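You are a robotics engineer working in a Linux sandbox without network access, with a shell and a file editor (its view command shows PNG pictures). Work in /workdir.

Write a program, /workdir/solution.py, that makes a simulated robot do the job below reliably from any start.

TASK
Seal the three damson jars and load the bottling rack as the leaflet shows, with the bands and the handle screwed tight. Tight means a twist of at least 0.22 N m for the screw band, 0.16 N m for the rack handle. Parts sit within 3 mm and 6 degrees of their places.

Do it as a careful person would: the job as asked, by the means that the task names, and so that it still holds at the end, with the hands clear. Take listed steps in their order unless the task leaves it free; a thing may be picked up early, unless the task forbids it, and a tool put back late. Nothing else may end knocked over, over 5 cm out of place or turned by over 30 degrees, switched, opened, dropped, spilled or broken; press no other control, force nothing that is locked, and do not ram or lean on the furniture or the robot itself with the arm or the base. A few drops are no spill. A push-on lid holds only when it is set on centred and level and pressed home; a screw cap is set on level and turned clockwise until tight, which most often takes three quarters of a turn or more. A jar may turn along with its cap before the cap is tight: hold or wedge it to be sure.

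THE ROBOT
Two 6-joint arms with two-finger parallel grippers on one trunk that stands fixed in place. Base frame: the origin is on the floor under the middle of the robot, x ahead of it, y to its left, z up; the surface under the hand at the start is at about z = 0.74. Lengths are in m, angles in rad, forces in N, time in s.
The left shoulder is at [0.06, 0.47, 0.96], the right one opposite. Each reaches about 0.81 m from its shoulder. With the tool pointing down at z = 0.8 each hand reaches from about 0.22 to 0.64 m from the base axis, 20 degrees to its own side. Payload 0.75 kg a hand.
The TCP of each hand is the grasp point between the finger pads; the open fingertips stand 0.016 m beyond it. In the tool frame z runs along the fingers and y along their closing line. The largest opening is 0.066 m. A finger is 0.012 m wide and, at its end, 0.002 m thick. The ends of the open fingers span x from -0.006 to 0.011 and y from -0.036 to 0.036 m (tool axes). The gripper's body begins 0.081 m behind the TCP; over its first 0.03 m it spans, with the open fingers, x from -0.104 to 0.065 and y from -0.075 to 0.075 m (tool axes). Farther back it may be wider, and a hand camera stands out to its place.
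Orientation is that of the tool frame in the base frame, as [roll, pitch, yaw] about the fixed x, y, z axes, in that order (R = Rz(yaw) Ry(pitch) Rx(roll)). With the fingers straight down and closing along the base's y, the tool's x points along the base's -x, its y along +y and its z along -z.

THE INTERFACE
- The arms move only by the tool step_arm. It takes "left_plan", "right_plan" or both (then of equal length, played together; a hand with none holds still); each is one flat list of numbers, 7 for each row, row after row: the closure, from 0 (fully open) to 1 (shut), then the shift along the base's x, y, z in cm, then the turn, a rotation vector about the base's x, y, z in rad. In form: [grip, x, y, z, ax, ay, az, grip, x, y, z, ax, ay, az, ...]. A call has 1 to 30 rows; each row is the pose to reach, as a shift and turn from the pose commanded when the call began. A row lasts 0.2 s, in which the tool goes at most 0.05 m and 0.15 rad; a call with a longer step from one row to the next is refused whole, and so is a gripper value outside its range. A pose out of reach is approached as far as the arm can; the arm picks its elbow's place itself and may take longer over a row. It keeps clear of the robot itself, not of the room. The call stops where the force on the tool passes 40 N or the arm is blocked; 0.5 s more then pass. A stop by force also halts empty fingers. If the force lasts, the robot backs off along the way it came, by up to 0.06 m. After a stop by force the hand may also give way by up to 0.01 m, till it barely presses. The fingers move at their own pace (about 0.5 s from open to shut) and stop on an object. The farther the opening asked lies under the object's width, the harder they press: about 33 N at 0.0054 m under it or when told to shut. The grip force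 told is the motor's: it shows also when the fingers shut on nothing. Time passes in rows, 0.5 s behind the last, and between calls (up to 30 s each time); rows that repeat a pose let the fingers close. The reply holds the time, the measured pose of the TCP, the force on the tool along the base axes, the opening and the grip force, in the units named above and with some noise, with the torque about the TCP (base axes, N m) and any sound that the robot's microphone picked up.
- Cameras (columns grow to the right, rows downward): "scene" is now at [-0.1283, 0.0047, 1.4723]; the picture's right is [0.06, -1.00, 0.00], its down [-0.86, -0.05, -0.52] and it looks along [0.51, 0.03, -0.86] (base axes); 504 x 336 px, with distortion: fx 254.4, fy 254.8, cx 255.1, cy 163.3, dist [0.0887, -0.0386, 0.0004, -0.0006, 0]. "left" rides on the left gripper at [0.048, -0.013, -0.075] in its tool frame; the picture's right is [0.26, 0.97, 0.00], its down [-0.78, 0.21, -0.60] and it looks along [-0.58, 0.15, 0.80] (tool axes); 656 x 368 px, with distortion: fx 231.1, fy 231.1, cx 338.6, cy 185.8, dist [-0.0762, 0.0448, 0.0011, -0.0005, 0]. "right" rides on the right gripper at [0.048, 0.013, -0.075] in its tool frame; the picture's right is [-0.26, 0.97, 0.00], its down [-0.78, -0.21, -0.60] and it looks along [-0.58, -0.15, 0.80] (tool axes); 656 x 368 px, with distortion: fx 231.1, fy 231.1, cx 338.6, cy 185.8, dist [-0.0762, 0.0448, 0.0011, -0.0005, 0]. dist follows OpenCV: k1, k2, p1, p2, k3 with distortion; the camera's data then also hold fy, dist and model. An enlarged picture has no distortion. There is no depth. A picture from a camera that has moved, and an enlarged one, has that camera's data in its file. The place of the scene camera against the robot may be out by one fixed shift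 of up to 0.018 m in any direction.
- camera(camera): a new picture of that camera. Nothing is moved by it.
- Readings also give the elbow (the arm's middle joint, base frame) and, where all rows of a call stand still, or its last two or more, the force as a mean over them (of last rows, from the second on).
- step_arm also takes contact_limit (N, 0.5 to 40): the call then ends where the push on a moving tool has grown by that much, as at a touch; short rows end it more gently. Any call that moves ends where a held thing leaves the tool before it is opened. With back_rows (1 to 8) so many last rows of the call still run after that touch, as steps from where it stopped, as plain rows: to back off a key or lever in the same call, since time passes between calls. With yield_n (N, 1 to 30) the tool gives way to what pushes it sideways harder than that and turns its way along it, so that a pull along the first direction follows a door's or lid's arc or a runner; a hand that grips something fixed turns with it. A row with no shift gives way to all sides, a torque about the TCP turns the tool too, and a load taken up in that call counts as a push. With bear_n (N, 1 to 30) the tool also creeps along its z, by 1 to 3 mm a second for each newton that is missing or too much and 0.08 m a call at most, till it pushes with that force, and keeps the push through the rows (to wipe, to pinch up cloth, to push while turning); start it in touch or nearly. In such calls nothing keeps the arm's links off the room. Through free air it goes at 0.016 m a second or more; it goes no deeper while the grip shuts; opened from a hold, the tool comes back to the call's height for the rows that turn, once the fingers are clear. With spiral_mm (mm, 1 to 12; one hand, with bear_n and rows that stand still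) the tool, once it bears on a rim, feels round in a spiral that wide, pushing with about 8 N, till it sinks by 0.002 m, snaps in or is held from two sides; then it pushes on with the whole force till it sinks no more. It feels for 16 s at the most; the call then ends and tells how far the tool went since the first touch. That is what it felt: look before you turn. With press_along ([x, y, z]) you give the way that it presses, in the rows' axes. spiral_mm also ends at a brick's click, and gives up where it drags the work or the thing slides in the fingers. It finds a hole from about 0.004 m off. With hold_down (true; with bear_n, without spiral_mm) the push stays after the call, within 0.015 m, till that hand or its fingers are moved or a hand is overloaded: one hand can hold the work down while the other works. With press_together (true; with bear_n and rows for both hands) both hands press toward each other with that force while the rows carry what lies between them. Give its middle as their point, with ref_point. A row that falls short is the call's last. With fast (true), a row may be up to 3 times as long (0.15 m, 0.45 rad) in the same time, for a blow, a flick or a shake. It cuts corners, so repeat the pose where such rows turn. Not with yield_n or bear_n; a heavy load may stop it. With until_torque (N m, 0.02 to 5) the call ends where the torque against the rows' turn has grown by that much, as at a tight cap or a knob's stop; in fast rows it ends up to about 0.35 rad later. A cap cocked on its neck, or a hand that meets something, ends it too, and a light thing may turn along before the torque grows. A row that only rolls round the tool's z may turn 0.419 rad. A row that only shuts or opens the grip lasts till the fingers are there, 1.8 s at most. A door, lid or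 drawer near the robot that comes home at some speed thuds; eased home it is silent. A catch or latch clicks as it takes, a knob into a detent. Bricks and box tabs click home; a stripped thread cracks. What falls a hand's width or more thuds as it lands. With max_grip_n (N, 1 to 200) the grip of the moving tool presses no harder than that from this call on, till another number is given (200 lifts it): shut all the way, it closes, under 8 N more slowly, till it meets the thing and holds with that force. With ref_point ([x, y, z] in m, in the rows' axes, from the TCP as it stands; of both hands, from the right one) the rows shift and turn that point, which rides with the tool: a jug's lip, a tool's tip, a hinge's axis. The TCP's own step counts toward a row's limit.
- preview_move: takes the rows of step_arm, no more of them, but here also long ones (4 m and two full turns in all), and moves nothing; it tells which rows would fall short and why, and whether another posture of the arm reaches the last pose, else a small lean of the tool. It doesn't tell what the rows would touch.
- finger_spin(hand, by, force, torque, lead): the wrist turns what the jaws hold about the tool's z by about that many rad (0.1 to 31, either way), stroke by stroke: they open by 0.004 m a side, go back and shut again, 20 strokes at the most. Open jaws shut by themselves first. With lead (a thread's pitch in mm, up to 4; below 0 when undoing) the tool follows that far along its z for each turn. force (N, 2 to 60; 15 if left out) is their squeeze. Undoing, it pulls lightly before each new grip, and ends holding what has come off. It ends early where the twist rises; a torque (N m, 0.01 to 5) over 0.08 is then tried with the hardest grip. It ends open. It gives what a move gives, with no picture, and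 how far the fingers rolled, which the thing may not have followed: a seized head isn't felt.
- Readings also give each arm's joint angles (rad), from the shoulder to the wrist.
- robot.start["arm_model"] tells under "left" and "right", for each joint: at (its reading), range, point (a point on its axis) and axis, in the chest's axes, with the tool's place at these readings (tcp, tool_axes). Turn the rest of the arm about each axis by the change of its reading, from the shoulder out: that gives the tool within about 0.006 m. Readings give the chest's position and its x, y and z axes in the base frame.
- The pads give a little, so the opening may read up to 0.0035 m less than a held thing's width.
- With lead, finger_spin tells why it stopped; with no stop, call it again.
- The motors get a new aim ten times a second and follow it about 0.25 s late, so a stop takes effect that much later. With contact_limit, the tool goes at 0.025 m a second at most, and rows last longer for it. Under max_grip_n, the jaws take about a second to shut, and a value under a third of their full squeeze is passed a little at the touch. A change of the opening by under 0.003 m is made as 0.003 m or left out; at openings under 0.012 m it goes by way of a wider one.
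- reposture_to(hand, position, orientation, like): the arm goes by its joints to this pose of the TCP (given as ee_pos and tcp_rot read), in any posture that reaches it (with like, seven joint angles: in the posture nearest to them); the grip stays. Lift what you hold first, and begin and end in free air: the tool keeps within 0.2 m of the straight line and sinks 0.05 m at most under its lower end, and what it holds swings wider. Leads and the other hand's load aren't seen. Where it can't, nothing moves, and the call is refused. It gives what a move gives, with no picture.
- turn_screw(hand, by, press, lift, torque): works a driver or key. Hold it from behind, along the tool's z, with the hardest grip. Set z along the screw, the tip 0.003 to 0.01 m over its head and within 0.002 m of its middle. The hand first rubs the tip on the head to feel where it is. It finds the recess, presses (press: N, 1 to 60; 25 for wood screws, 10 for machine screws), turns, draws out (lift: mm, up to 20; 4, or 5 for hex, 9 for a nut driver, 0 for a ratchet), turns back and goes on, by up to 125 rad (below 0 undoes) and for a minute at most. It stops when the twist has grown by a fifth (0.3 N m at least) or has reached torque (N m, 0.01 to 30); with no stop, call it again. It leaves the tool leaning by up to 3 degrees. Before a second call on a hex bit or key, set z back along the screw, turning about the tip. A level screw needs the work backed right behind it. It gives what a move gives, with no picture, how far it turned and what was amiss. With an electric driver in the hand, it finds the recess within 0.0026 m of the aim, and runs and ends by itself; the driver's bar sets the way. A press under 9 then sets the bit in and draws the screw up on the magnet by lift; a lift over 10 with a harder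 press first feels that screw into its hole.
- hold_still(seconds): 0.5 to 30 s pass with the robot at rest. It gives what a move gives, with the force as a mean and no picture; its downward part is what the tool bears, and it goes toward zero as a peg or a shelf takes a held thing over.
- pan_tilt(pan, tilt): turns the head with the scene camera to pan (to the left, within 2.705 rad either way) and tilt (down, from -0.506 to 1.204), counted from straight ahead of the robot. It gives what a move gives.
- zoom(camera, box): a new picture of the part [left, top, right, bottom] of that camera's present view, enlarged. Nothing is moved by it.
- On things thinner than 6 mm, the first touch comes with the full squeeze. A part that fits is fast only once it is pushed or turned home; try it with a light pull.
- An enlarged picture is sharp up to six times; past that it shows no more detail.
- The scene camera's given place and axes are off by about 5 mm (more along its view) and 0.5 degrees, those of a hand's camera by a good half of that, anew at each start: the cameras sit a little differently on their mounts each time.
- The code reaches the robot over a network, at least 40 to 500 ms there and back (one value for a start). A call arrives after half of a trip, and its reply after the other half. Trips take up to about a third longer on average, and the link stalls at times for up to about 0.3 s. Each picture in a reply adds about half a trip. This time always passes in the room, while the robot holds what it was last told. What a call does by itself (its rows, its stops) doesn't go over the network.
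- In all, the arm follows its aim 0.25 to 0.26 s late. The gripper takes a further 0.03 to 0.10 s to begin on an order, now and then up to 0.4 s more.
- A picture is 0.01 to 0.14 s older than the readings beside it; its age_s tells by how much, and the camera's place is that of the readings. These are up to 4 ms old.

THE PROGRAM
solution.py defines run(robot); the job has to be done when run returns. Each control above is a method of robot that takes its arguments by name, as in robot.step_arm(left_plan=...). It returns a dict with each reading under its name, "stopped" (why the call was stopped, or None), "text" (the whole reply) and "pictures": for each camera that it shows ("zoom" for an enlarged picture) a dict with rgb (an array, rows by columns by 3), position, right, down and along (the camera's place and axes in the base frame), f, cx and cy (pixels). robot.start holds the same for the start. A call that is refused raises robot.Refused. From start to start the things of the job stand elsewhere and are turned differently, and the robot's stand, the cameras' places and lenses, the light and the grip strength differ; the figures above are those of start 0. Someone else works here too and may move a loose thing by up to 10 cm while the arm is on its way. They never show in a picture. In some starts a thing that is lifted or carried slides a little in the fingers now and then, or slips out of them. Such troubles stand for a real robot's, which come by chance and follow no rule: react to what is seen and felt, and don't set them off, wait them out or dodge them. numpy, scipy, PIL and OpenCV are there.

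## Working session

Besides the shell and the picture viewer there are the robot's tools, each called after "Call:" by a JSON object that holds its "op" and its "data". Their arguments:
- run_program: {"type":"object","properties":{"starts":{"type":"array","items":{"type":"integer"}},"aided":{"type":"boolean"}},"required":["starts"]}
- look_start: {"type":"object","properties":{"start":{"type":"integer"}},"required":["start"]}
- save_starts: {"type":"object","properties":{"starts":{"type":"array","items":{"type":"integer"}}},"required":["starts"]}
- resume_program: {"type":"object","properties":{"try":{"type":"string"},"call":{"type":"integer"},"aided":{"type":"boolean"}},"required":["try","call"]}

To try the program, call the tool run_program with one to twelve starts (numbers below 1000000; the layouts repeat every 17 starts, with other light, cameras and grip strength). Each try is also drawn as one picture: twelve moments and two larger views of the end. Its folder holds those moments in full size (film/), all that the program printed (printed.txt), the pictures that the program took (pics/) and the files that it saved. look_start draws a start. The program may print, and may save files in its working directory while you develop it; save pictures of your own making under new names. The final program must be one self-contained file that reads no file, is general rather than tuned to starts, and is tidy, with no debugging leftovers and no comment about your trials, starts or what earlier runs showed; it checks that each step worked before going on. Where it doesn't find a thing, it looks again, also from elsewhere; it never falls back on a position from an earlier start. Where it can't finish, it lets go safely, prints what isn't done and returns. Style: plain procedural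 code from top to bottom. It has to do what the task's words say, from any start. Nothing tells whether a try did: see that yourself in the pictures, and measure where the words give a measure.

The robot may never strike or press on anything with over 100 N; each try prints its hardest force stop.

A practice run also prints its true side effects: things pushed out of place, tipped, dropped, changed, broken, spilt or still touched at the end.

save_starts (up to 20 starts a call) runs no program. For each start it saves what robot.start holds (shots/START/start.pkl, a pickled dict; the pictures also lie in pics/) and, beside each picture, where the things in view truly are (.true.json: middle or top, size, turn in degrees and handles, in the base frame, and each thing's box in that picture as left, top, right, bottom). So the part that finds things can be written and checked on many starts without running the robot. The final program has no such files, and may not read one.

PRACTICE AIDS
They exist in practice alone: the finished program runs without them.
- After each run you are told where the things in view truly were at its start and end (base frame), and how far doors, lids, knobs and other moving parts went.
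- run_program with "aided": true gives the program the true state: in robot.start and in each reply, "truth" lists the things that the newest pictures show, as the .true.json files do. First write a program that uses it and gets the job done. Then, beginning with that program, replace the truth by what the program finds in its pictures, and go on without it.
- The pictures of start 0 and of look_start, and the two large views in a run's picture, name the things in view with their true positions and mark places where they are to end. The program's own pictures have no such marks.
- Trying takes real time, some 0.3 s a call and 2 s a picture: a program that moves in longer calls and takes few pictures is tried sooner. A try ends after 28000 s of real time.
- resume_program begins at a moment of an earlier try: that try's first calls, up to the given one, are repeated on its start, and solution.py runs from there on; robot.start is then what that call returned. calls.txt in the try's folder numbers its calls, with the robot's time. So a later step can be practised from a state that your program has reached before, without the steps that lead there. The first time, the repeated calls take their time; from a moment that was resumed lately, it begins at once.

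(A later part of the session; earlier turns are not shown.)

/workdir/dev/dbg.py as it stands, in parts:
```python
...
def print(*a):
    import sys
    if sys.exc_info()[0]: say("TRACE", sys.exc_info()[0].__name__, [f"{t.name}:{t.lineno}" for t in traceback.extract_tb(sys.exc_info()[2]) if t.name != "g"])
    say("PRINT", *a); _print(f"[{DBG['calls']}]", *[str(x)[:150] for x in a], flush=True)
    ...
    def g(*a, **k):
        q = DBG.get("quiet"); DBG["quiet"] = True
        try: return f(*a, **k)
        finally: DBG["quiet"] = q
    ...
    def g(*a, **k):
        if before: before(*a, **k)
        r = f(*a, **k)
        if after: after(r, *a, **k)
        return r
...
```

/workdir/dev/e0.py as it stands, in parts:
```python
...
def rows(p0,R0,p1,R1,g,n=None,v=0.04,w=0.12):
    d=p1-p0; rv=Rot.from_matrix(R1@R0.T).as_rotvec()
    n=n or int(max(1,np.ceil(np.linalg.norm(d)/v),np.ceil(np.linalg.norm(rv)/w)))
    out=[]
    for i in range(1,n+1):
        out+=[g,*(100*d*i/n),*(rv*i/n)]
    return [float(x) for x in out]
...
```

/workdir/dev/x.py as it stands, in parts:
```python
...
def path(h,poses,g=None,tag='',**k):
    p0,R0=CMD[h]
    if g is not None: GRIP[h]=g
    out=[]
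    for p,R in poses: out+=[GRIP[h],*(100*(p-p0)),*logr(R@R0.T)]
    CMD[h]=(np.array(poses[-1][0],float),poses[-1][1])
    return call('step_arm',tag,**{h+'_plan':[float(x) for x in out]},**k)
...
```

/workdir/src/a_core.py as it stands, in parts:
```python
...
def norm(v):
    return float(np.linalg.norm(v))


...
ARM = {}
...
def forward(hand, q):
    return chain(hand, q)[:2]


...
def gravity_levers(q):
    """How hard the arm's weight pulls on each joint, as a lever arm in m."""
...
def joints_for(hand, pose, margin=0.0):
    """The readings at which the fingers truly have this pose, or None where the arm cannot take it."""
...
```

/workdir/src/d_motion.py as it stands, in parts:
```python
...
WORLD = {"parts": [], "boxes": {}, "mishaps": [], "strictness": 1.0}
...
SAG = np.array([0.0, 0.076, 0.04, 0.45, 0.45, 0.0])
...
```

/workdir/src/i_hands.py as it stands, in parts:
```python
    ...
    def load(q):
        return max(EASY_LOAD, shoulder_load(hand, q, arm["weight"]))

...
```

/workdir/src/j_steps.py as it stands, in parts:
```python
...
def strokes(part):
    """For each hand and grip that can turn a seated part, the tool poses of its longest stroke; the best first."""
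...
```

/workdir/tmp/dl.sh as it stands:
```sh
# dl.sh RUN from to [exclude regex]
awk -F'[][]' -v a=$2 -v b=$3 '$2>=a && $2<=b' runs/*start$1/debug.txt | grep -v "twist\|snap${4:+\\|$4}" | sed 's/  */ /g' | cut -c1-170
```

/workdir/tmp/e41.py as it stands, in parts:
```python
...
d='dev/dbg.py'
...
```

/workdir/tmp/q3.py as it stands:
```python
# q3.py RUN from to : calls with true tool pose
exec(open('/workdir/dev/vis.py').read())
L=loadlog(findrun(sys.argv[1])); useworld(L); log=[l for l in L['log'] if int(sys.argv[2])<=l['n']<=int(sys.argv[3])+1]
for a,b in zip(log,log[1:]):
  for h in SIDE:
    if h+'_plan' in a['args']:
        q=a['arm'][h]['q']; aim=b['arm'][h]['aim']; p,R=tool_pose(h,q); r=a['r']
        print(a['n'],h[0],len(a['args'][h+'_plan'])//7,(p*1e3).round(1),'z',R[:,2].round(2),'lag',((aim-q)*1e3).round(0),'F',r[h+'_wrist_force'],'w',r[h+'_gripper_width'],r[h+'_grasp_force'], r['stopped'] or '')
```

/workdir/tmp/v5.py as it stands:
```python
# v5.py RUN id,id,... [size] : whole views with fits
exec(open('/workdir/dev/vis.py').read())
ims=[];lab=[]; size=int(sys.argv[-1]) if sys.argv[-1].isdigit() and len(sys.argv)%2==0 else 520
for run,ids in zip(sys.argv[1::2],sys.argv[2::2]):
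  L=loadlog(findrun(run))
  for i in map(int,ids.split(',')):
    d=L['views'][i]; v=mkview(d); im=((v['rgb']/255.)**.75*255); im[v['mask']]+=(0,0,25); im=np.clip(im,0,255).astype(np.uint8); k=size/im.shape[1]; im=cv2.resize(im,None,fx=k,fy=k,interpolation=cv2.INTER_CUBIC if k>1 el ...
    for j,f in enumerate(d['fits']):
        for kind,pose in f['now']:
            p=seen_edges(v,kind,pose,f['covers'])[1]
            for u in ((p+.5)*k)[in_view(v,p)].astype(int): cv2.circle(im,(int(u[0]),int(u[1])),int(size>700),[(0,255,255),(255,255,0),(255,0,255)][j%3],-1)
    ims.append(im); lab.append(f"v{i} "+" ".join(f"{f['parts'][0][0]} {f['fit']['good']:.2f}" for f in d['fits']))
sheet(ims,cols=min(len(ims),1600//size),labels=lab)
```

```bash
cd /workdir && python3 -c "
import pickle,numpy as np
np.set_printoptions(precision=2,suppress=True)
for r in pickle.load(open('tmp/rows.pkl','rb')):
    if r['tries']>=4 or (r['end']!='True' and r['kind']!='ring'): print(r['run'],r['n'],r['kind'],r['hand'],r['lean'],'tries',r['tries'],r['end'],r['q'])
"
```

```text
036_start121 98 jar left -45 tries 0 P:the left arm was stopped: stop None
036_start121 163 jar left 12 tries 0 P: jar is not where it was. Not  None
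036_start124 298 lid right 24 tries 5 True [ 1.13  0.73  1.19 -0.04  0.79  0.1 ]
036_start124 405 band left 12 tries 10 True [ 0.82  0.64  1.26 -0.06  1.05  0.06]
036_start125 96 jar left 24 tries 0 P:the jar is not where it was. None
036_start125 822 band left 12 tries 6 True [ 0.99  0.72  1.12  0.07  1.07 -0.05]
036_start125 983 band left 0 tries 10 True [ 0.86  0.53  1.45  0.05  1.14 -0.18]
036_start125 1197 handle left 10 tries 5 True [0.9  0.59 1.23 0.01 1.11 0.11]
036_start132 156 jar left 24 tries 0 P:the jar is not where it was. None
036_start132 357 band left 45 tries 0 P:the band is not in the fingers None
036_start133 361 band left 55 tries 14 P:the band does not go into its  [ 0.5   0.82  1.22  1.15  0.84 -1.69]
036_start133 909 band left 35 tries 1 P:the band is not seen in its pl [ 0.83  0.73  1.22 -0.46  0.65  0.88]
036_start133 982 band left 0 tries 0 P:the band is not where it was. None
036_start134 476 band left 0 tries 5 True [1.05 0.47 1.55 0.06 1.16 0.  ]
036_start134 738 handle left 0 tries 4 True [ 0.91  0.44  1.48  0.07  1.24 -0.15]
036_start135 660 handle left 0 tries 5 True [ 0.93  0.5   1.38 -0.02  1.25 -0.09]
038_start138 98 jar left -45 tries 0 P:the jar is not where it was. None
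038_start140 164 jar left 0 tries 0 P:the jar is not where it was. None
038_start144 101 jar left -45 tries 0 None None
038_start144 118 jar left 35 tries 0 None None
038_start148 153 jar right 35 tries 0 P:the jar is not where it was. None
038_start148 181 jar right -35 tries 14 P:the jar does not go into its p [0.68 0.6  1.51 0.52 1.44 0.8 ]
038_start148 613 lid right 12 tries 0 P:the right arm was stopped: out None
038_start150 369 band left 45 tries 3 P:the band is not seen in its pl [ 0.55  0.68  1.42  1.17  0.57 -1.57]
039_start138 98 jar left -45 tries 0 None None
039_start138 118 jar left 35 tries 0 None None
039_start138 135 jar left 24 tries 0 P:the rack is not where it was. None
039_start139 177 jar left 12 tries 0 P:the jar is not where it was. None
039_start139 357 lid right 45 tries 1 P:the lid cannot be put in as it [ 1.01  1.17  0.46 -0.    0.7  -0.1 ]
039_start139 416 lid right 45 tries 0 P:the lid cannot be put in as it None
039_start150 940 handle left 20 tries 9 True [0.83 0.62 1.21 0.01 0.88 0.06]
039_start155 98 jar left -45 tries 0 None None
039_start155 116 jar left 35 tries 0 None None
039_start155 312 lid right 45 tries 9 P:the lid cannot be put in as it [ 0.93  1.06  0.7   0.19  0.59 -0.2 ]
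039_start155 468 lid right 45 tries 1 P:the lid cannot be put in as it [ 0.94  1.07  0.65  0.16  0.63 -0.16]
039_start155 583 band left 24 tries 5 True [ 0.89  0.62  1.36 -0.08  0.75  0.13]
039_start155 735 band left 12 tries 5 True [ 0.67  0.58  1.39  0.02  0.97 -0.12]
039_start155 1023 handle left 20 tries 5 True [ 0.82  0.42  1.56 -0.05  0.81  0.01]
039_start155 1279 thermometer left 35 tries 14 P:the thermometer does not go in [ 0.68  0.24  1.59  0.45  0.84 -0.85]
039_start156 120 jar left 35 tries 0 P:the jar is not where it was. None
039_start156 435 lid right 45 tries 0 P:the lid cannot be put in as it None
039_start156 476 lid right 45 tries 1 P:the lid cannot be put in as it [ 1.    1.18  0.46  0.03  0.7  -0.12]
039_start162 258 lid right 35 tries 11 True [ 0.84  0.86  1.02 -0.08  0.64  0.1 ]
039_start167 139 jar left 35 tries 0 P:the jar is not where it was. None
```

```bash
cd /workdir && sh tmp/dl.sh 155 1279 1340 "cand\|jar good\|rack good" | head -48; echo; sh tmp/dl.sh 162 258 330 "cand\|jar good\|rack good" | head -40
```

```text
[1279] fit v173 thermometer good 0.89 n 358 motion [ 2.2 -0.4 -1.2 -14.7 2.2 -10.9] at [495.6 419.9 753.8]
[1279] PLAN thermometer [496, 420, 754] tilt 79 err [2.9, 1.2, 1.8] t78 left lean 35 w 0.042 -> 3
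[1283] fit v174 thermometer good 0.78 n 188 motion [-0.5 -1.9 -1.4 -0.4 1. -5.3] at [495. 418.1 752.4]
[1285] fit v175 thermometer good 0.72 n 237 motion [ 0.2 0.4 0.4 0.7 -1.3 5.3] at [495.3 418.4 752.8]
[1289] gripped thermometer [495, 418, 753] tilt 79 err [0.6, -0.3, -0.2] t78 width 0.0403 force 24.1 off [0.8 0.5 0.1] moved [ 0.3 -0.1 0.2]
[1293] fit v176 thermometer good 0.73 n 175 motion [ 0.6 -1. 0.7 -0.8 5.1 -0.2] at [407.6 104. 953.2]
[1293] fit v176 handle good 0.96 n 75 motion [-0.5 0.7 0.5 -0.3 5.1 0. ] at [420.2 91.3 828.4]
[1294] fit v177 handle good 0.97 n 202 motion [ 0.1 0.2 0.3 -0. -0. -0. ] at [420.3 91.5 828.7]
[1313] settled 0.9 [ 0.1 -0.4 0.1]
[1313] over [ 0.5 -0.8 90.1]
[1314] over [-0.3 -0.4 81.9]
[1315] over [-0.1 -3.3 -0.1]
[1316] fit v178 thermometer good 0.90 n 82 motion [ 1.7 -1.8 -1.1 -1. -11.5 0.6] at [423.4 87.8 858.6]
[1319] fit v179 thermometer good 0.75 n 178 motion [-1.3 2.4 1.1 12.5 7.1 0.5] at [414.7 114.7 954. ]
[1319] fit v179 handle good 0.96 n 74 motion [-0.3 -0. -0.2 -0.6 1.5 0. ] at [420.1 91.5 828.5]
[1320] fit v180 handle good 0.94 n 195 motion [ 0.1 0.1 0.2 0.1 -0.3 -0. ] at [420.2 91.6 828.7]
[1328] settled 1.0 [ 0.3 -0.3 -0.2]
[1328] over [ 0.8 -0.7 89.8]
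[1329] over [-0.7 -0.5 80.6]
[1330] over [ 1. -2.6 -0.1]
[1331] fit v181 thermometer good 0.88 n 82 motion [ 0.6 -2.4 -1.2 -10.1 1.8 0.2] at [423. 87.8 858.8]
[1334] fit v182 thermometer good 0.74 n 176 motion [ 0.2 0.8 0.4 1.8 -4.6 0. ] at [409.6 102.7 954.8]
[1334] fit v182 handle good 0.99 n 67 motion [-0.1 -0.1 -0.4 0.3 2. 0. ] at [420.1 91.6 828.3]
[1335] fit v183 handle good 0.97 n 193 motion [ 0.1 0.1 0.2 -0. -0.1 -0. ] at [420.2 91.6 828.5]
[1339] settled 0.3 [ 0.1 -0.1 -0.1]
[1339] over [ 2.2 -0.4 89.9]
[1340] over [ 2.7 -0.4 84.4]

[258] fit v55 ring good 0.74 n 291 motion [-0.1 0.9 0.2 4.8 5.8 0.3] at [415.3 74.7 830.4]
[258] fit v55 ring good 0.74 n 291 motion [ 0.4 0.5 -1.1 4.7 5.8 0.1] at [415.3 74.7 830.4]
[258] SITS True ring [-0.1 0.9 0.2] tilt 0.4 ring:[416, 79, 829] y24 t0 jar:[416, 79, 790] y-75 t0
[258] PLAN lid [723, -272, 744] tilt 0 err [-0.9, -1.8, -0.5] t0 right lean 35 w 0.052 -> 2
[261] fit v56 lid good 0.94 n 235 motion [ 0.3 -0. 2.2 1.5 -10.8 -0. ] at [ 723. -271.9 746.7]
[263] fit v57 lid good 0.95 n 320 motion [-0.1 0.1 0.6 2.1 -5.1 -0. ] at [ 722.9 -271.8 747.3]
[268] gripped lid [723, -272, 747] tilt 1 err [-0.7, -1.7, 2.3] t0 width 0.0505 force 22.4 off [ 0. -0.3 0.3] moved [-0. 0.9 0.6]
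[271] fit v58 lid good 0.94 n 171 motion [-0.5 -0.6 -0.2 -4.1 -2.9 -0.2] at [494. 11.9 896.6]
[271] fit v58 ring good 0.54 n 167 motion [-0.9 0.3 0.2 1.5 3.8 -0. ] at [514.1 16.4 830.4]
[273] settled 1.0 [-0.2 -0.4 -1.7]
[273] over [0.3 0.3 8.8]
[274] over [0.1 0.9 5.5]
[275] over [0.3 0.9 5.2]
[278] fit v59 lid good 0.96 n 171 motion [ 0. 0. -0. -0.7 0.6 -0.2] at [494.5 18.2 894.1]
[278] fit v59 ring good 0.54 n 177 motion [-0.3 0.7 0.2 0.9 3.8 0. ] at [514.8 16.6 830.2]
[285] settled 0.6 [0.1 0. 0.8]
[285] over [ 0.7 0.7 11.3]
[286] over [0.9 0.7 5.4]
[287] over [1.3 0.7 5.3]
[290] fit v60 lid good 0.96 n 171 motion [ 0. -0. 0. -3.1 2.5 -0.3] at [495.6 16. 896.2]
[290] fit v60 ring good 0.55 n 178 motion [0.4 0.8 0.8 0.1 2.4 0. ] at [515.7 16.5 830.1]
[294] settled 1.0 [-0.4 0.1 -0.5]
[294] over [ 1.3 0.7 10. ]
[295] over [0.8 0.2 6. ]
[296] over [0.6 0.3 6.1]
[299] fit v61 lid good 0.95 n 170 motion [ -0.1 -0. 0.1 -14.6 17.1 -0.4] at [495.5 16. 895.7]
[299] fit v61 ring good 0.55 n 179 motion [ 0.4 0.7 0.8 -0. 2.2 -0. ] at [515.8 16.7 830.4]
[309] settled 0.7 [0.2 0.1 0.4]
[309] over [ 0.8 1.8 10.9]
[310] over [0.4 0.1 5.6]
[311] over [0.7 0.6 5.7]
[314] fit v62 lid good 0.95 n 171 motion [-0. 0. -0. -0. 1.5 -0.3] at [494.3 16.8 896.6]
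[314] fit v62 ring good 0.52 n 188 motion [ 1.1 -1.8 1. 0.1 0. -0. ] at [515.7 16.9 830.4]
[316] settled 0.5 [-0.2 -0.1 -0.5]
[316] over [-0.7 0.6 10. ]
[317] over [-1.1 0.2 5.7]
[318] over [-0.2 0.2 5.1]
[321] fit v63 lid good 0.96 n 171 motion [-0. -0.1 0. -1.7 -0.1 -0.3] at [496.3 15.5 897.2]
[321] fit v63 ring good 0.28 n 181 motion [ 4.4 -1.6 -0. -1.7 2.8 -0. ] at [520.1 19.7 827.1]
```

```bash
cd /workdir && sh tmp/dl.sh 150 395 470 "cand\|jar good\|rack good" | head -30; echo;  sh tmp/dl.sh 150 868 945 "cand\|jar good\|rack good" | head -30; cat runs/03[689]_*/debug.txt | grep "SITS.* lid \[" | sed 's/.*SITS \(\w*\) lid \[\(.*\)\] tilt \([0-9.]*\) .*y[-0-9]* t\([0-9]*\) jar.*/\1 \2 \3 \4/' | awk '$5>1.5 || $6>0 || $1=="False" || $2*$2+$3*$3>9'
```

```text
[395] over [ 2.7 -3.8 8.1]
[396] over [ 1.3 -2.7 7.6]
[397] over [ 0.5 -3.3 7.5]
[398] over [ 1.3 -5. 7.6]
[399] over [ 0.7 -3.2 7. ]
[400] over [ 0.3 -3.3 7.3]
[401] over [ 1.4 -4.9 7. ]
[404] fit v68 band good 0.57 n 191 motion [ 0. 0.3 0.3 -2.1 1.8 -0.5] at [465.6 71.1 909. ]
[404] fit v68 band good 0.57 n 192 motion [ 0.5 -1.3 1.2 -146. -37.6 0.3] at [465.6 71.1 909. ]
[404] fit v68 band good 0.57 n 192 motion [ -0.3 1.7 -0.9 142.4 40.2 -1.5] at [465.6 71.1 909. ]
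[404] fit v68 band good 0.56 n 191 motion [ 1.1 -2.9 1.9 -286.7 -83. -1.7] at [465.7 71.3 909. ]
[404] fit v68 band good 0.33 n 196 motion [-3.9 0.6 2. 43. 27.2 -4.3] at [462.4 68.7 913.3]
[404] fit v68 band good 0.29 n 254 motion [ -7.8 3.5 2.1 -14.5 -12.4 -4.2] at [456.4 79.4 908.7]
[404] fit v68 band good 0.21 n 278 motion [ 3.8 -1.4 -4.6 56.5 -23.6 17.6] at [470.4 65.7 908.2]
[404] fit v68 lid good 0.89 n 149 motion [-0.2 1.2 0.3 -8.6 -3. -0. ] at [523.3 49.9 836. ]
[411] settled 1.1 [-0.2 -0.3 -0. ]
[411] over [ 0.5 -0.8 22. ]
[412] over [-1. -0. 13.8]
[413] over [-1.8 0.2 10.2]
[414] over [ 1.7 -2.2 9.8]
[415] over [ 3.5 -2.7 7.5]
[416] over [ 3.5 -1.4 7. ]
[417] over [ 2.8 -1.3 6.9]
[418] over [ 3.4 -3.3 6.7]
[419] over [ 3.3 -2.1 6.9]
[420] over [ 1.6 -1.6 5.3]
[421] over [ 3.2 -3.5 4.7]
[424] fit v69 band good 0.50 n 172 motion [ 1.5 -5.4 -4.6 -21.4 23.3 0.5] at [464.9 41.8 885.6]
[424] fit v69 band good 0.48 n 158 motion [ 3.9 -4.3 -6.8 -15.7 39.1 6.4] at [466.9 44.5 882.5]
[424] fit v69 band good 0.49 n 173 motion [ 1.1 -4.1 -5.8 121.6 64.1 -3.9] at [464.8 41.8 885.6]

[874] fit v152 handle good 0.42 n 145 motion [ 2.1 -2.5 -0. -1.9 6.1 8.3] at [ 312.2 -297.1 757.1]
[874] fit v152 thermometer good 0.81 n 100 motion [ 2.2 0.5 -0.1 -18.4 4.8 -0.2] at [ 528.7 -185.8 789.1]
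[874] surveyed, missing {'band': 1}
[874] SHOWS False band 2 v 152
[896] inspect v160 band False [0.0, 0.0] band [425, 54, 764] tilt 12 err [10.6, 10.5, -9.0] t90
[909] searched, missing {'band': 1}
[909] TRACE RuntimeError ['load:2344', 'make_move:2313', 'next_move:1705']
[909] PRINT Trying again: no band is found.
[909] SURVEY True
[926] fit v167 handle good 0.43 n 145 motion [ 2.1 -2.5 -0. -2. 6.6 9.8] at [ 312.2 -297.1 757.1]
[926] fit v167 thermometer good 0.81 n 100 motion [ 2.2 0.5 -0.1 -18.7 4.8 -0.2] at [ 528.7 -185.8 789.1]
[926] surveyed, missing {'band': 1}
[926] SHOWS False band 2 v 167
[872] TIGHT left
[873] fit v125 band good 0.90 n 239 motion [-0.6 -1.3 -4.6 -6.8 0.5 -0.1] at [414.3 93.9 832.3]
[873] SITS True band [-0.6 -1.3 -4.6] tilt 0.4 band:[424, 91, 831] y-116 t0 jar:[424, 91, 790] y-137 t0
[873] PLAN handle [309, -295, 757] tilt 89 err [1.7, -3.5, 1.4] t88 right lean -90 w 0.034 -> (array([ 330. , -314.5, 754.1]), array([0., 1., 0.]))
[877] fit v126 handle good 0.40 n 171 motion [ 1.8 0.4 -1.8 -6.9 21.5 6.6] at [ 311.1 -294.2 755.5]
[877] TRACE RuntimeError ['load:2373', 'make_move:2343', 'take:1879', 'grasp:1858', 'reach_round:1847']
[877] PRINT Trying again: the handle is not where it was.
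[878] SURVEY True
[895] fit v127 thermometer good 0.85 n 100 motion [ 0.9 0.1 -0.1 -18.4 9.8 -0.2] at [ 526.5 -186.1 789.8]
[899] inspect v128 handle True [0.73, 0.72, 0.68, 0.72, 0.73] handle [309, -292, 756] tilt 89 err [1.7, -0.8, 0.1] t88
[899] surveyed, missing {}
[899] searched, missing {}
[899] PLAN handle [309, -292, 756] tilt 89 err [1.7, -0.8, 0.1] t88 right lean -110 w 0.034 -> (array([ 330. , -314.5, 754.1]), array([0., 1., 0.]))
[902] fit v130 handle good 0.76 n 165 motion [ 1.1 0.3 0.7 1.9 -3.9 2.3] at [ 310.4 -291.6 756.8]
[904] fit v131 handle good 0.78 n 195 motion [-0.1 0.6 0.1 0.6 -1.6 7.6] at [ 310.3 -291. 756.9]
[908] gripped handle [310, -291, 757] tilt 89 err [2.7, 0.1, 0.9] t88 width 0.0325 force 26.2 off [-0.5 -0.6 -0.6] moved [ 0. -0.1 0.1]
[911] fit v132 handle good 0.70 n 157 motion [ 0.1 -0.1 0.2 7.6 0.4 -0.4] at [ 331.2 -248.1 805.8]
True   1.6   2.1 -14.9 4.7 0
False  4.2  4.2 -1.8 0.1 0
True  2.9  1.  -0.4 0.5 0
True  0.4 -0.5 -8.7 1.7 0
True  0.   1.1 -0.7 2.6 0
```

```bash
cd /workdir && sed -i 's#runs/\*start$1/debug.txt#$(ls -d runs/*start$1 | tail -1)/debug.txt#' tmp/dl.sh && sh tmp/dl.sh 150 360 432 "cand\|jar good\|rack good" | cut -c1-260 | head -50; grep "^\[430\] STOPPED" runs/039_start150/debug.txt | cut -c1-400
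```

```text
[361] fit v66 lid good 0.94 n 248 motion [-0.2 0.7 0.3 6.7 -4.1 0.2] at [415.9 92.8 836.6]
[361] SITS True lid [-0.2 0.8 0.3] tilt 0.4 lid:[425, 92, 836] y-177 t0 jar:[425, 92, 790] y55 t0
[361] PLAN band [638, 67, 752] tilt 0 err [-1.7, 1.8, 0.8] t0 left lean 45 w 0.06 -> 2
[366] fit v67 band good 0.86 n 343 motion [ 1.4 -1.7 1. 2.6 -2. -0. ] at [639.3 65. 752.8]
[368] fit v68 band good 0.84 n 312 motion [ 0.3 0. 0.2 -1. 7.6 0. ] at [639.6 65. 753. ]
[372] gripped band [640, 65, 753] tilt 0 err [-0.0, 0.1, 1.0] t0 width 0.0577 force 26.2 off [ 0.3 -0.1 0.4] moved [-0.4 -0.4 -0. ]
[375] fit v69 held band good 0.83 n 355 motion [ 0.4 -0.1 -0.3 -13.8 1.1 1.1] at [464.3 28.3 872. ]
[375] fit v69 lid good 0.87 n 183 motion [ 1.3 1.8 1.1 -6.1 -6.3 -0. ] at [523.8 50.9 836.5]
[382] settled 0.9 [-0.3 -0.1 0.1]
[382] over [ 0.4 -0.6 22.1]
[383] over [-1.4 0.2 12.6]
[384] over [-2. 0. 10.5]
[385] over [-0.2 -1.4 -0.6]
[386] fit v70 held band good 0.85 n 472 motion [-0.1 0.3 0.1 -2.7 -1.2 1.5] at [524. 48.9 837.3]
[390] fit v71 band good 0.90 n 333 motion [ 0.6 1.9 1.5 -11.4 -1. 3.3] at [523.9 49.2 837.3]
[390] SITS True band [0.6 1.8 1.5] tilt 0.7 band:[533, 47, 836] y137 t0 jar:[533, 47, 790] y105 t0
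[390] STROKE left 24 120
[393] fit v72 band good 0.80 n 260 motion [ 1.4 -0.2 0.3 10.6 -5.1 0.1] at [525.3 49. 837.6]
[395] fit v73 band good 0.76 n 317 motion [-0.3 0.2 -0.3 -0.2 0.4 0. ] at [525. 49.2 837.3]
[400] gripped band [525, 49, 837] tilt 0 err [1.3, 0.3, 1.3] t0 width 0.0577 force 25.7 off [ 0.7 -0. 0.9] moved [-0.1 0.1 -0.2]
[407] RAN 120 False
[407] STROKE left 24 120
[410] fit v74 band good 0.76 n 258 motion [-1.1 1.1 -0.9 -0.6 -4.7 -0. ] at [523.9 50.3 836.4]
[412] fit v75 band good 0.81 n 306 motion [-0.7 0.8 -0.5 0.9 6.1 0. ] at [523.2 51.1 835.9]
[415] gripped band [523, 51, 836] tilt 0 err [1.5, 0.2, -0.1] t1 width 0.0583 force 26.6 off [ 0.6 0.7 -0.1] moved [-0.6 -0.7 -0.1]
[422] RAN 120 False
[422] STROKE left 24 127
[426] fit v76 band good 0.84 n 240 motion [ 2.8 -3.8 -0.2 2.7 -3.7 0. ] at [525.9 47.3 835.7]
[428] fit v77 band good 0.89 n 286 motion [ 2. -1.6 0.7 1.3 -0.7 0. ] at [527.9 45.8 836.4]
[430] STOPPED step_arm stopped in row 4 (left hand): the force on the tool passed its limit at 40 N (the readings are from after the stop); the commanded pose is now the 
[430] TRACE RuntimeError ['load:2371', 'screw:2308', 'run_down:2243', 'grasp:1858', 'reach_round:1849', 'close_in:1829', 'settle:644', 'drive:587', 'send:559']
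[430] PRINT Trying again: the left arm was stopped: stopped in row 4 (left hand): the force on the tool passed its limit at 40 N (the readings are from after the stop); t
[432] SURVEY True
[430] STOPPED step_arm stopped in row 4 (left hand): the force on the tool passed its limit at 40 N (the readings are from after the stop); the commanded pose is now the measured one
```

```bash
cd /workdir && python3 tmp/q3.py 039_start150 407 432; python3 tmp/v5.py 039_start150 74,75,76,77 780
```

```text
407 l 9 [525.4  58.2 881.8] z [-0.1  -0.39 -0.92] lag [ -1. -27. -16.   4.   6.   5.] F [-5.2, 3.4, -1.4] w 0.066 0.1 
408 l 3 [526.1  57.7 886. ] z [-0.1  -0.39 -0.92] lag [ -1. -27.  -3.   5.  -1.   5.] F [-7.0, 4.8, -1.5] w 0.066 0.0 
409 l 30 [511.4  46.2 903. ] z [ 0.39  0.11 -0.91] lag [ -1. -34. -13.  -2.   4.   1.] F [-1.5, 2.8, -1.9] w 0.066 0.1 
411 l 5 [516.   50.6 860.6] z [ 0.4   0.12 -0.91] lag [ -2. -37. -24.  -1.   8.  -2.] F [2.4, -3.7, -1.5] w 0.066 0.1 
413 l 4 [516.8  49.6 867.4] z [ 0.4   0.11 -0.91] lag [ -1. -30. -12.  -5.   0.  -3.] F [-1.5, 1.1, -1.0] w 0.066 0.1 
414 l 7 [522.1  51.4 847. ] z [ 0.4   0.11 -0.91] lag [  0. -36. -10.  -3.   3.   1.] F [7.4, -8.0, -0.2] w 0.066 0.0 
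415 l 5 [521.4  50.7 846.9] z [ 0.4   0.1  -0.91] lag [ -2. -32. -19.  -1.  10.  -2.] F [6.4, -8.0, 0.4] w 0.0583 26.6 
416 l 8 [520.8  50.5 845.6] z [ 0.39 -0.11 -0.92] lag [ -2. -25.   0.   0.   3.   7.] F [5.3, -6.2, 6.9] w 0.0583 25.9 
417 l 7 [521.6  52.1 845.6] z [ 0.29 -0.29 -0.91] lag [ -2. -20.  -6.  -4.   4.  -1.] F [-2.8, 0.3, 0.6] w 0.0583 25.4 
418 l 7 [521.8  52.8 845.3] z [ 0.1  -0.38 -0.92] lag [ -5. -21.  -4.  -2.  -2.  -6.] F [1.1, -1.6, 1.1] w 0.0583 25.9 
419 l 7 [523.1  53.6 846.1] z [-0.1  -0.38 -0.92] lag [ -6. -18.  -7.  -2.  -1.  -0.] F [2.0, -3.0, 1.0] w 0.0583 25.8 
420 l 4 [524.3  53.1 854.3] z [-0.09 -0.38 -0.92] lag [ -1. -27.   5.   7. -11.  -4.] F [-11.5, 7.2, -3.6] w 0.0583 25.9 
421 l 3 [523.3  53.8 843.2] z [-0.1  -0.37 -0.92] lag [ -1. -37. -12.   7.   6.  -1.] F [10.7, -5.5, 0.2] w 0.066 0.0 
422 l 9 [526.3  61.1 885.2] z [-0.09 -0.38 -0.92] lag [  2. -18. -24.   5.  11.   9.] F [-7.3, 4.2, -0.7] w 0.066 0.1 
423 l 3 [526.9  60.5 893.6] z [-0.09 -0.39 -0.92] lag [  2. -17.   0.   5.  -7.   5.] F [-10.1, 7.3, -0.3] w 0.066 0.0 
424 l 30 [517.   44.  912.2] z [ 0.41  0.12 -0.91] lag [  1.  -2. -15.  -5.   6.  -3.] F [-3.2, 4.1, -0.8] w 0.066 0.1 
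425 l 3 [514.6  47.7 877.9] z [ 0.37  0.16 -0.91] lag [ -2. -36. -13.  -2.   5.  -0.] F [3.1, -3.9, -0.8] w 0.066 0.1 
427 l 4 [520.6  44.2 874.4] z [ 0.39  0.15 -0.91] lag [ -0. -34.  12.  -5. -11.  11.] F [2.9, -4.9, 1.4] w 0.066 0.1 
429 l 4 [523.9  41.5 891.2] z [ 0.41  0.13 -0.9 ] lag [  0.  -3.   8.  -7. -10.   1.] F [-10.2, 11.7, 0.3] w 0.066 0.1 
430 l 4 [523.7  41.6 912.7] z [ 0.42  0.12 -0.9 ] lag [ -1. -30. -10.  -5.   4.   3.] F [-3.5, 4.8, -1.6] w 0.066 0.0 stopped in row 4 (left hand): the force on the tool passed its limit at 40 N (the readings are from after the stop); the commanded pose is now the measured one
432 l 7 [517.1  49.9 905.9] z [ 0.39  0.16 -0.91] lag [ -1. -60.  19.  -3. -11.   3.] F [7.9, -9.3, 0.0] w 0.066 0.1 
```

View /workdir/tmp/a.png

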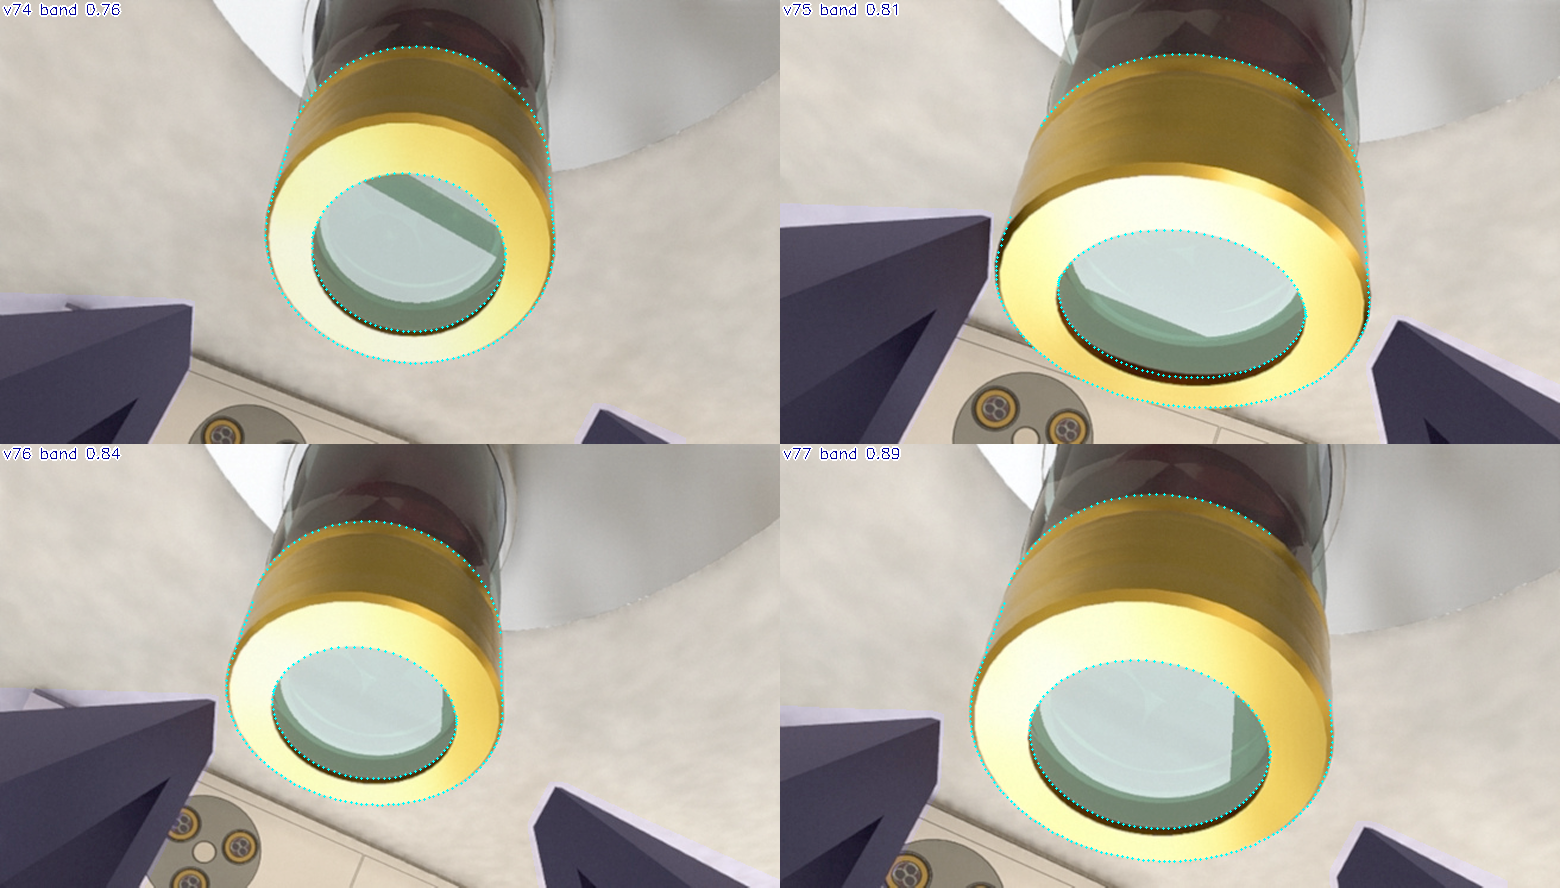

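```bash
cd /workdir && cat > tmp/q4.py <<'EOF'
exec(open('/workdir/dev/vis.py').read())
rows=[]
for run in sorted(glob.glob('runs/039_*')+glob.glob('runs/038_*')):
    if not os.path.exists(run+'/log.pkl'): continue
    L=pickle.load(open(run+'/log.pkl','rb')); log=L['log']; del L
    for a,b in zip(log,log[1:]):
        if a['name']!='step_arm' or a['r'].get('stopped'): continue
        h='left' if 'left_plan' in a['args'] else 'right'
        q=a['arm'][h]['q']; aim=b['arm'][h]['aim']
        if b['name']=='reposture_to': continue
        z=forward(h,q)[0][2]-forward(h,aim+SAG*gravity_levers(q))[0][2]
        rows.append([q[2],q[4],z*1e3,norm(a['r'][h+'_wrist_force']),a['r'][h+'_grasp_force'],q[1]])
        if '039_start150' in run and 423<=a['n']<=430: print(a['n'],q,round(z*1e3,1))
R=np.array(rows); R=R[R[:,4]<2]
for lo,hi in ((0,.5),(.5,.6),(.6,.7),(.7,.8),(.8,.9),(.9,1.1),(1.1,1.4),(1.4,3)):
    S=R[(R[:,0]>=lo)&(R[:,0]<hi)]; print(lo,hi,len(S),'z pct',np.percentile(S[:,2],[1,10,50,90,99]).round(0),'F',np.percentile(S[:,3],[50,90,99]).round(0))
EOF
python3 tmp/q4.py
```

```text
423 [ 0.61  1.03  0.5   0.41  1.4  -1.24] 10.9
424 [ 0.87  1.01  0.48 -0.37  1.42  1.31] 15.4
425 [ 0.87  1.06  0.49 -0.37  1.41  1.31] -5.3
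427 [ 0.87  1.11  0.4  -0.37  1.43  1.29] 3.6
429 [ 0.87  1.1   0.37 -0.38  1.44  1.3 ] 22.2
0 0.5 165 z pct [-13.  -7.   2.  11.  15.] F [ 6. 11. 14.]
0.5 0.6 411 z pct [-13.  -6.   0.   5.  10.] F [ 7. 11. 14.]
0.6 0.7 464 z pct [-8. -3.  0.  3. 10.] F [ 7. 10. 12.]
0.7 0.8 125 z pct [-7. -3.  0.  3.  7.] F [ 6.  9. 10.]
0.8 0.9 117 z pct [-4. -2.  0.  4.  6.] F [4. 8. 9.]
0.9 1.1 501 z pct [-12.  -2.   0.   2.   6.] F [4. 7. 9.]
1.1 1.4 1084 z pct [-11.  -2.  -0.   2.  10.] F [3. 6. 9.]
1.4 3 2460 z pct [-7. -2. -0.  1.  6.] F [2. 4. 7.]
```

```bash
cd /workdir && cat > tmp/r9.py <<'EOF'
exec(open('/workdir/dev/vis.py').read())
seen=set(); _sc=stance_cost
for f in sorted(glob.glob('runs/03[5689]_*/snap_end.pkl'))[::-1]:
    lay=int(f.split('start')[1].split('/')[0])%17
    a,w,_=pickle.load(open(f,'rb'))
    B=[p for p in w['parts'] if p['kind'] in('band','handle') and p.get('done')]
    if lay in seen or len(B)<4: continue
    seen.add(lay); ARM.update(a); WORLD.update(w); WORLD['mishaps']=[]
    out=[]
    for b in B:
        WORLD['parts']=[p for p in w['parts'] if p['kind']!='thermometer' and (p['kind']!='handle' or b is p)]
        o=[]
        for lim in (0.42,0.62,0.75):
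            def stance_cost(hand,tool,*a,**k):
                q=joints_for(hand,tool); return np.inf if q is None or q[2]<lim else _sc(hand,tool,*a,**k)
            try: h,g,t=strokes(b)[0]; o.append(f"{round(np.degrees(g['lean']))}/{round(7.5*(len(t)-1))}")
            except RuntimeError: o.append('none')
        out.append(b['kind'][0]+' '+' '.join(o))
    print(lay,' | '.join(out),flush=True)
EOF
timeout 570 python3 tmp/r9.py
```

```text
9 h 20/135 20/128 20/112 | b 24/90 24/75 35/90 | b 0/330 0/330 0/330 | b 0/338 0/338 0/338
3 h 10/172 10/172 10/142 | b 12/165 12/150 12/120 | b 0/330 0/330 0/330 | b 24/112 24/105 24/90
2 h 0/330 0/330 0/330 | b 0/330 0/330 12/172 | b 0/330 0/330 0/330 | b 0/330 0/330 0/330
14 b 24/128 24/112 24/98 | b 0/338 12/180 12/150 | b 0/330 0/330 0/330 | h 10/165 10/158 10/120
12 h 0/330 0/330 0/330 | b 0/330 0/330 0/330 | b 0/330 0/330 0/330 | b 0/330 0/330 0/330
8 h 0/330 0/330 0/330 | b 0/330 0/330 0/330 | b 0/330 0/330 12/180 | b 0/330 0/330 0/330
7 h 0/330 0/330 0/330 | b 0/330 0/330 0/330 | b 0/330 0/330 12/180 | b 0/330 0/330 0/330
4 b 0/330 0/330 0/330 | b 0/330 0/330 0/330 | b 0/330 0/330 0/330 | h 0/330 0/330 0/330
1 b 0/330 0/330 0/330 | b 24/120 24/112 24/98 | b 0/330 0/330 0/330 | h 10/150 10/150 10/112
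16 h 0/330 0/330 0/330 | b 0/330 0/330 0/330 | b 0/330 0/330 0/330 | b 0/338 0/338 0/338
15 h 0/330 0/330 0/330 | b 0/338 0/338 0/338 | b 0/330 0/330 0/330 | b 0/330 0/330 0/330
13 h 0/330 0/330 0/330 | b 0/330 0/330 0/330 | b 0/330 0/330 0/330 | b 0/330 0/330 0/330
10 h 0/330 0/330 0/330 | b 0/338 0/338 0/338 | b 0/330 0/330 0/330 | b 0/330 0/330 0/330
6 h 0/330 0/330 0/330 | b 0/330 0/330 0/330 | b 0/330 0/330 0/330 | b 0/330 0/330 12/150
5 h 0/330 0/330 0/330 | b 0/330 0/330 0/330 | b 0/330 0/330 0/330 | b 0/330 0/330 0/330
11 b 0/338 0/338 0/338 | b 0/330 0/330 0/330 | b 0/330 0/330 0/330 | h 0/330 0/330 0/330
0 h 0/330 0/330 0/330 | b 0/330 0/330 12/172 | b 0/330 0/330 0/330 | b 0/330 0/330 0/330
```

```bash
cd /workdir && grep -H "SITS" runs/03[689]_*/debug.txt | python3 -c "
import sys,re,numpy as np
for l in sys.stdin:
    m=re.search(r'SITS (\w+) (\w+) \[(.*?)\] tilt ([\d.]+)',l); v=np.array(m[3].split(),float)
    if m[1]=='False' or v[2]<(-6.5 if m[2] in('band','handle') else -3) or float(m[4])>3 or np.hypot(*v[:2])>4: print(l.strip()[5:].replace('/debug.txt','')[:150])
"
```

```text
036_start124:[211] SITS False ring [-1.3 -5.2  1.8] tilt 0.1 ring:[438, 80, 829] y36 t0 jar:[439, 80, 790] y90 t0
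036_start124:[596] SITS True band [-0.6 -0.8 -7.7] tilt 1.1 band:[438, 80, 831] y145 t0 jar:[438, 80, 790] y-92 t0
036_start124:[1009] SITS True thermometer [ 1.2 -2.3 -3.1] tilt 0.7 thermometer:[378, 113, 859] y-44 t0
036_start125:[242] SITS False ring [0.4 1.5 4.1] tilt 9.0 ring:[367, 98, 833] y26 t9 jar:[366, 99, 790] y158 t0
036_start125:[524] SITS True band [ 3.1 -2.  -8.4] tilt 0.4 band:[467, 40, 831] y-144 t0 jar:[467, 40, 790] y-175 t0
036_start125:[607] SITS True band [ 2.2 -0.9 -8.3] tilt 0.3 band:[466, 41, 831] y-49 t0 jar:[466, 41, 790] y-79 t0
036_start125:[631] SITS True band [ 2.4 -0.9 -8.3] tilt 0.4 band:[466, 41, 831] y-49 t0 jar:[466, 41, 790] y-79 t0
036_start125:[655] SITS True band [ 2.3 -0.9 -8.3] tilt 0.5 band:[466, 41, 831] y-49 t0 jar:[466, 41, 790] y-79 t0
036_start125:[679] SITS True band [ 1.1 -1.  -6.7] tilt 0.9 band:[466, 41, 831] y-49 t0 jar:[466, 41, 790] y-79 t0
036_start125:[703] SITS True band [ 2.4 -0.9 -8.3] tilt 0.5 band:[466, 41, 831] y-49 t0 jar:[466, 41, 790] y-79 t0
036_start125:[727] SITS True band [ 1.1 -1.  -6.8] tilt 0.9 band:[466, 41, 831] y-49 t0 jar:[466, 41, 790] y-79 t0
036_start125:[822] SITS True band [-0.2 -1.5 -7.4] tilt 0.8 band:[466, 40, 831] y18 t0 jar:[466, 40, 790] y-8 t0
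036_start125:[983] SITS True band [ 2.   0.3 -7.6] tilt 0.7 band:[368, -15, 831] y38 t0 jar:[368, -15, 790] y111 t0
036_start125:[1177] SITS True band [ 0.4  0.5 -6.7] tilt 0.9 band:[367, 100, 831] y132 t0 jar:[367, 100, 790] y-30 t0
036_start129:[252] SITS False ring [-1.1  0.6  4.4] tilt 9.0 ring:[319, 199, 833] y40 t9 jar:[318, 200, 790] y-144 t0
036_start129:[322] SITS True lid [  1.6   2.1 -14.9] tilt 4.7 lid:[318, 86, 836] y50 t0 jar:[318, 86, 790] y-149 t0
036_start129:[462] SITS True band [-0.9 -1.6 -7.5] tilt 0.4 band:[415, 140, 831] y62 t0 jar:[415, 140, 790] y-163 t0
036_start129:[584] SITS True band [ 0.9  0.4 -7.3] tilt 0.3 band:[316, 86, 831] y-45 t0 jar:[316, 86, 790] y18 t0
036_start132:[357] SITS True lid [  1.8   1.2 -10.4] tilt 1.3 lid:[337, -79, 836] y-17 t0 jar:[337, -80, 790] y112 t0
036_start132:[509] SITS True band [ 0.3 -0.5 -7.5] tilt 1.5 band:[447, -60, 831] y89 t0 jar:[447, -60, 790] y-1 t0
036_start133:[842] SITS False band [ 3.6 -3.1 -8.6] tilt 0.5 band:[533, 46, 831] y-58 t0 jar:[533, 46, 790] y75 t0
036_start133:[1160] SITS True band [ 1.8 -0.4 -6.9] tilt 0.8 band:[427, 91, 831] y-100 t0 jar:[427, 91, 790] y-155 t0
036_start134:[476] SITS True band [-0.   0.5 -8.1] tilt 1.1 band:[388, 71, 831] y-60 t0 jar:[388, 71, 790] y124 t0
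036_start134:[718] SITS True band [ 0.7  0.8 -6.9] tilt 1.1 band:[331, 170, 831] y134 t0 jar:[331, 170, 790] y-8 t0
036_start135:[427] SITS True band [ 0.2 -0.3 -7.7] tilt 1.1 band:[415, 90, 831] y-45 t0 jar:[415, 90, 790] y-141 t0
036_start135:[544] SITS True band [ 0.4  1.2 -7. ] tilt 0.6 band:[315, 35, 831] y46 t0 jar:[315, 35, 790] y58 t0
038_start137:[424] SITS False ring [0.3 0.3 4. ] tilt 9.0 ring:[415, 38, 834] y39 t9 jar:[414, 38, 790] y-146 t0
038_start137:[597] SITS False lid [ 4.2  4.2 -1.8] tilt 0.1 lid:[512, -25, 836] y31 t0 jar:[512, -26, 790] y-114 t0
038_start137:[1473] SITS True thermometer [ 3.1  2.7 -3.4] tilt 0.4 thermometer:[440, -25, 859] y123 t0
038_start140:[269] SITS False ring [-1.2 -0.7  5.1] tilt 9.4 ring:[374, 125, 834] y-75 t9 jar:[373, 125, 790] y-179 t0
038_start143:[229] SITS False ring [-0.5 -1.8  5.8] tilt 13.3 ring:[475, 174, 835] y-27 t14 jar:[477, 176, 790] y35 t0
038_start144:[241] SITS False ring [-1.   0.6  4.7] tilt 8.7 ring:[437, -35, 833] y-107 t9 jar:[438, -36, 790] y55 t0
038_start144:[983] SITS True thermometer [ 3.9 -2.1 -1.3] tilt 1.8 thermometer:[369, -32, 859] y-129 t0
038_start148:[516] SITS False ring [-1.6 -4.1  5.3] tilt 33.9 ring:[306, -24, 835] y-58 t15 jar:[309, -21, 790] y149 t0
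038_start148:[691] SITS True lid [ 0.4 -0.5 -8.7] tilt 1.7 lid:[309, -19, 836] y39 t0 jar:[309, -20, 790] y150 t0
039_start139:[791] SITS True band [-2.   3.7 -3.1] tilt 0.4 band:[459, 40, 831] y43 t0 jar:[459, 40, 790] y13 t0
039_start145:[197] SITS True ring [ 0.5 -5.2  0.8] tilt 0.1 ring:[516, 19, 829] y29 t0 jar:[516, 19, 790] y-18 t0
039_start145:[226] SITS True ring [-4.   0.7  0.7] tilt 1.4 ring:[413, -37, 829] y-103 t0 jar:[413, -37, 790] y-20 t0
039_start150:[207] SITS False ring [-0.5 -1.   5.7] tilt 9.2 ring:[532, 47, 834] y158 t171 jar:[533, 47, 790] y105 t0
039_start156:[321] SITS False ring [3.5 2.  6.1] tilt 13.8 ring:[466, 39, 835] y-108 t14 jar:[464, 36, 790] y89 t0
```

```bash
cd /workdir && grep "^\[691\]" runs/038_start148/debug.txt | cut -c1-150;  grep "^\[322\]" runs/036_start129/debug.txt | cut -c1-150; grep "^\[357\]" runs/036_start132/debug.txt | cut -c1-150; ls runs/036_start129/log.pkl runs/036_start132/log.pkl runs/038_start148/log.pkl
```

```text
[691]   fit v96 rack good 0.82 n 414 motion [-0.6  0.1  0.2 -3.  -6.4  1.7] at [342.7 -74.6 757.2]
[691]   fit v96 lid good 0.88 n 142 motion [ 0.4 -0.6 -8.7 27.7 -8.3 -0.7] at [310.6 -17.  826.5]
[691] SITS True lid [ 0.4 -0.5 -8.7] tilt 1.7 lid:[309, -19, 836] y39 t0 jar:[309, -20, 790] y150 t0
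[691] snap 691
[691] PLAN lid [289, -339, 745] tilt 0 err [1.2, -1.2, -0.5] t0 right lean 0 w 0.052 -> 1
[322]   fit v59 rack good 0.80 n 382 motion [ 0.1 -0.5  0.8  2.1  0.4  2.3] at [342.8 140.3 757.8]
[322]   fit v59 lid good 0.77 n 207 motion [ 0.7  1.8  0.7 -4.4 -3.   0.3] at [310.   84.8 836.8]
[322]   fit v59 lid good 0.95 n 43 motion [  0.9   1.6  -2.6   0.7 -40.9   2.9] at [311.   85.5 821.2]
[322] SITS True lid [  1.6   2.1 -14.9] tilt 4.7 lid:[318, 86, 836] y50 t0 jar:[318, 86, 790] y-149 t0
[322] snap 322
[322] PLAN lid [253, -79, 745] tilt 0 err [-0.1, -0.7, -0.4] t0 left lean 12 w 0.052 -> 0
[357]   fit v68 rack good 0.86 n 327 motion [-0.5 -0.2  0.7  6.7 -4.5 -1.2] at [382.5 -39.3 757.7]
[357]   fit v68 lid good 0.73 n 176 motion [ 1.   0.5  1.9 -9.6 16.3  0. ] at [333.4 -82.8 837.5]
[357]   fit v68 lid good 0.98 n 46 motion [  0.9   0.7  -2.1  20.9 -10.7   0. ] at [334.1 -82.2 825.2]
[357] SITS True lid [  1.8   1.2 -10.4] tilt 1.3 lid:[337, -79, 836] y-17 t0 jar:[337, -80, 790] y112 t0
[357] snap 357
[357] PLAN band [593, -5, 751] tilt 0 err [-0.4, 0.4, 0.2] t0 left lean 45 w 0.06 -> 2
runs/036_start129/log.pkl
runs/036_start132/log.pkl
runs/038_start148/log.pkl
```

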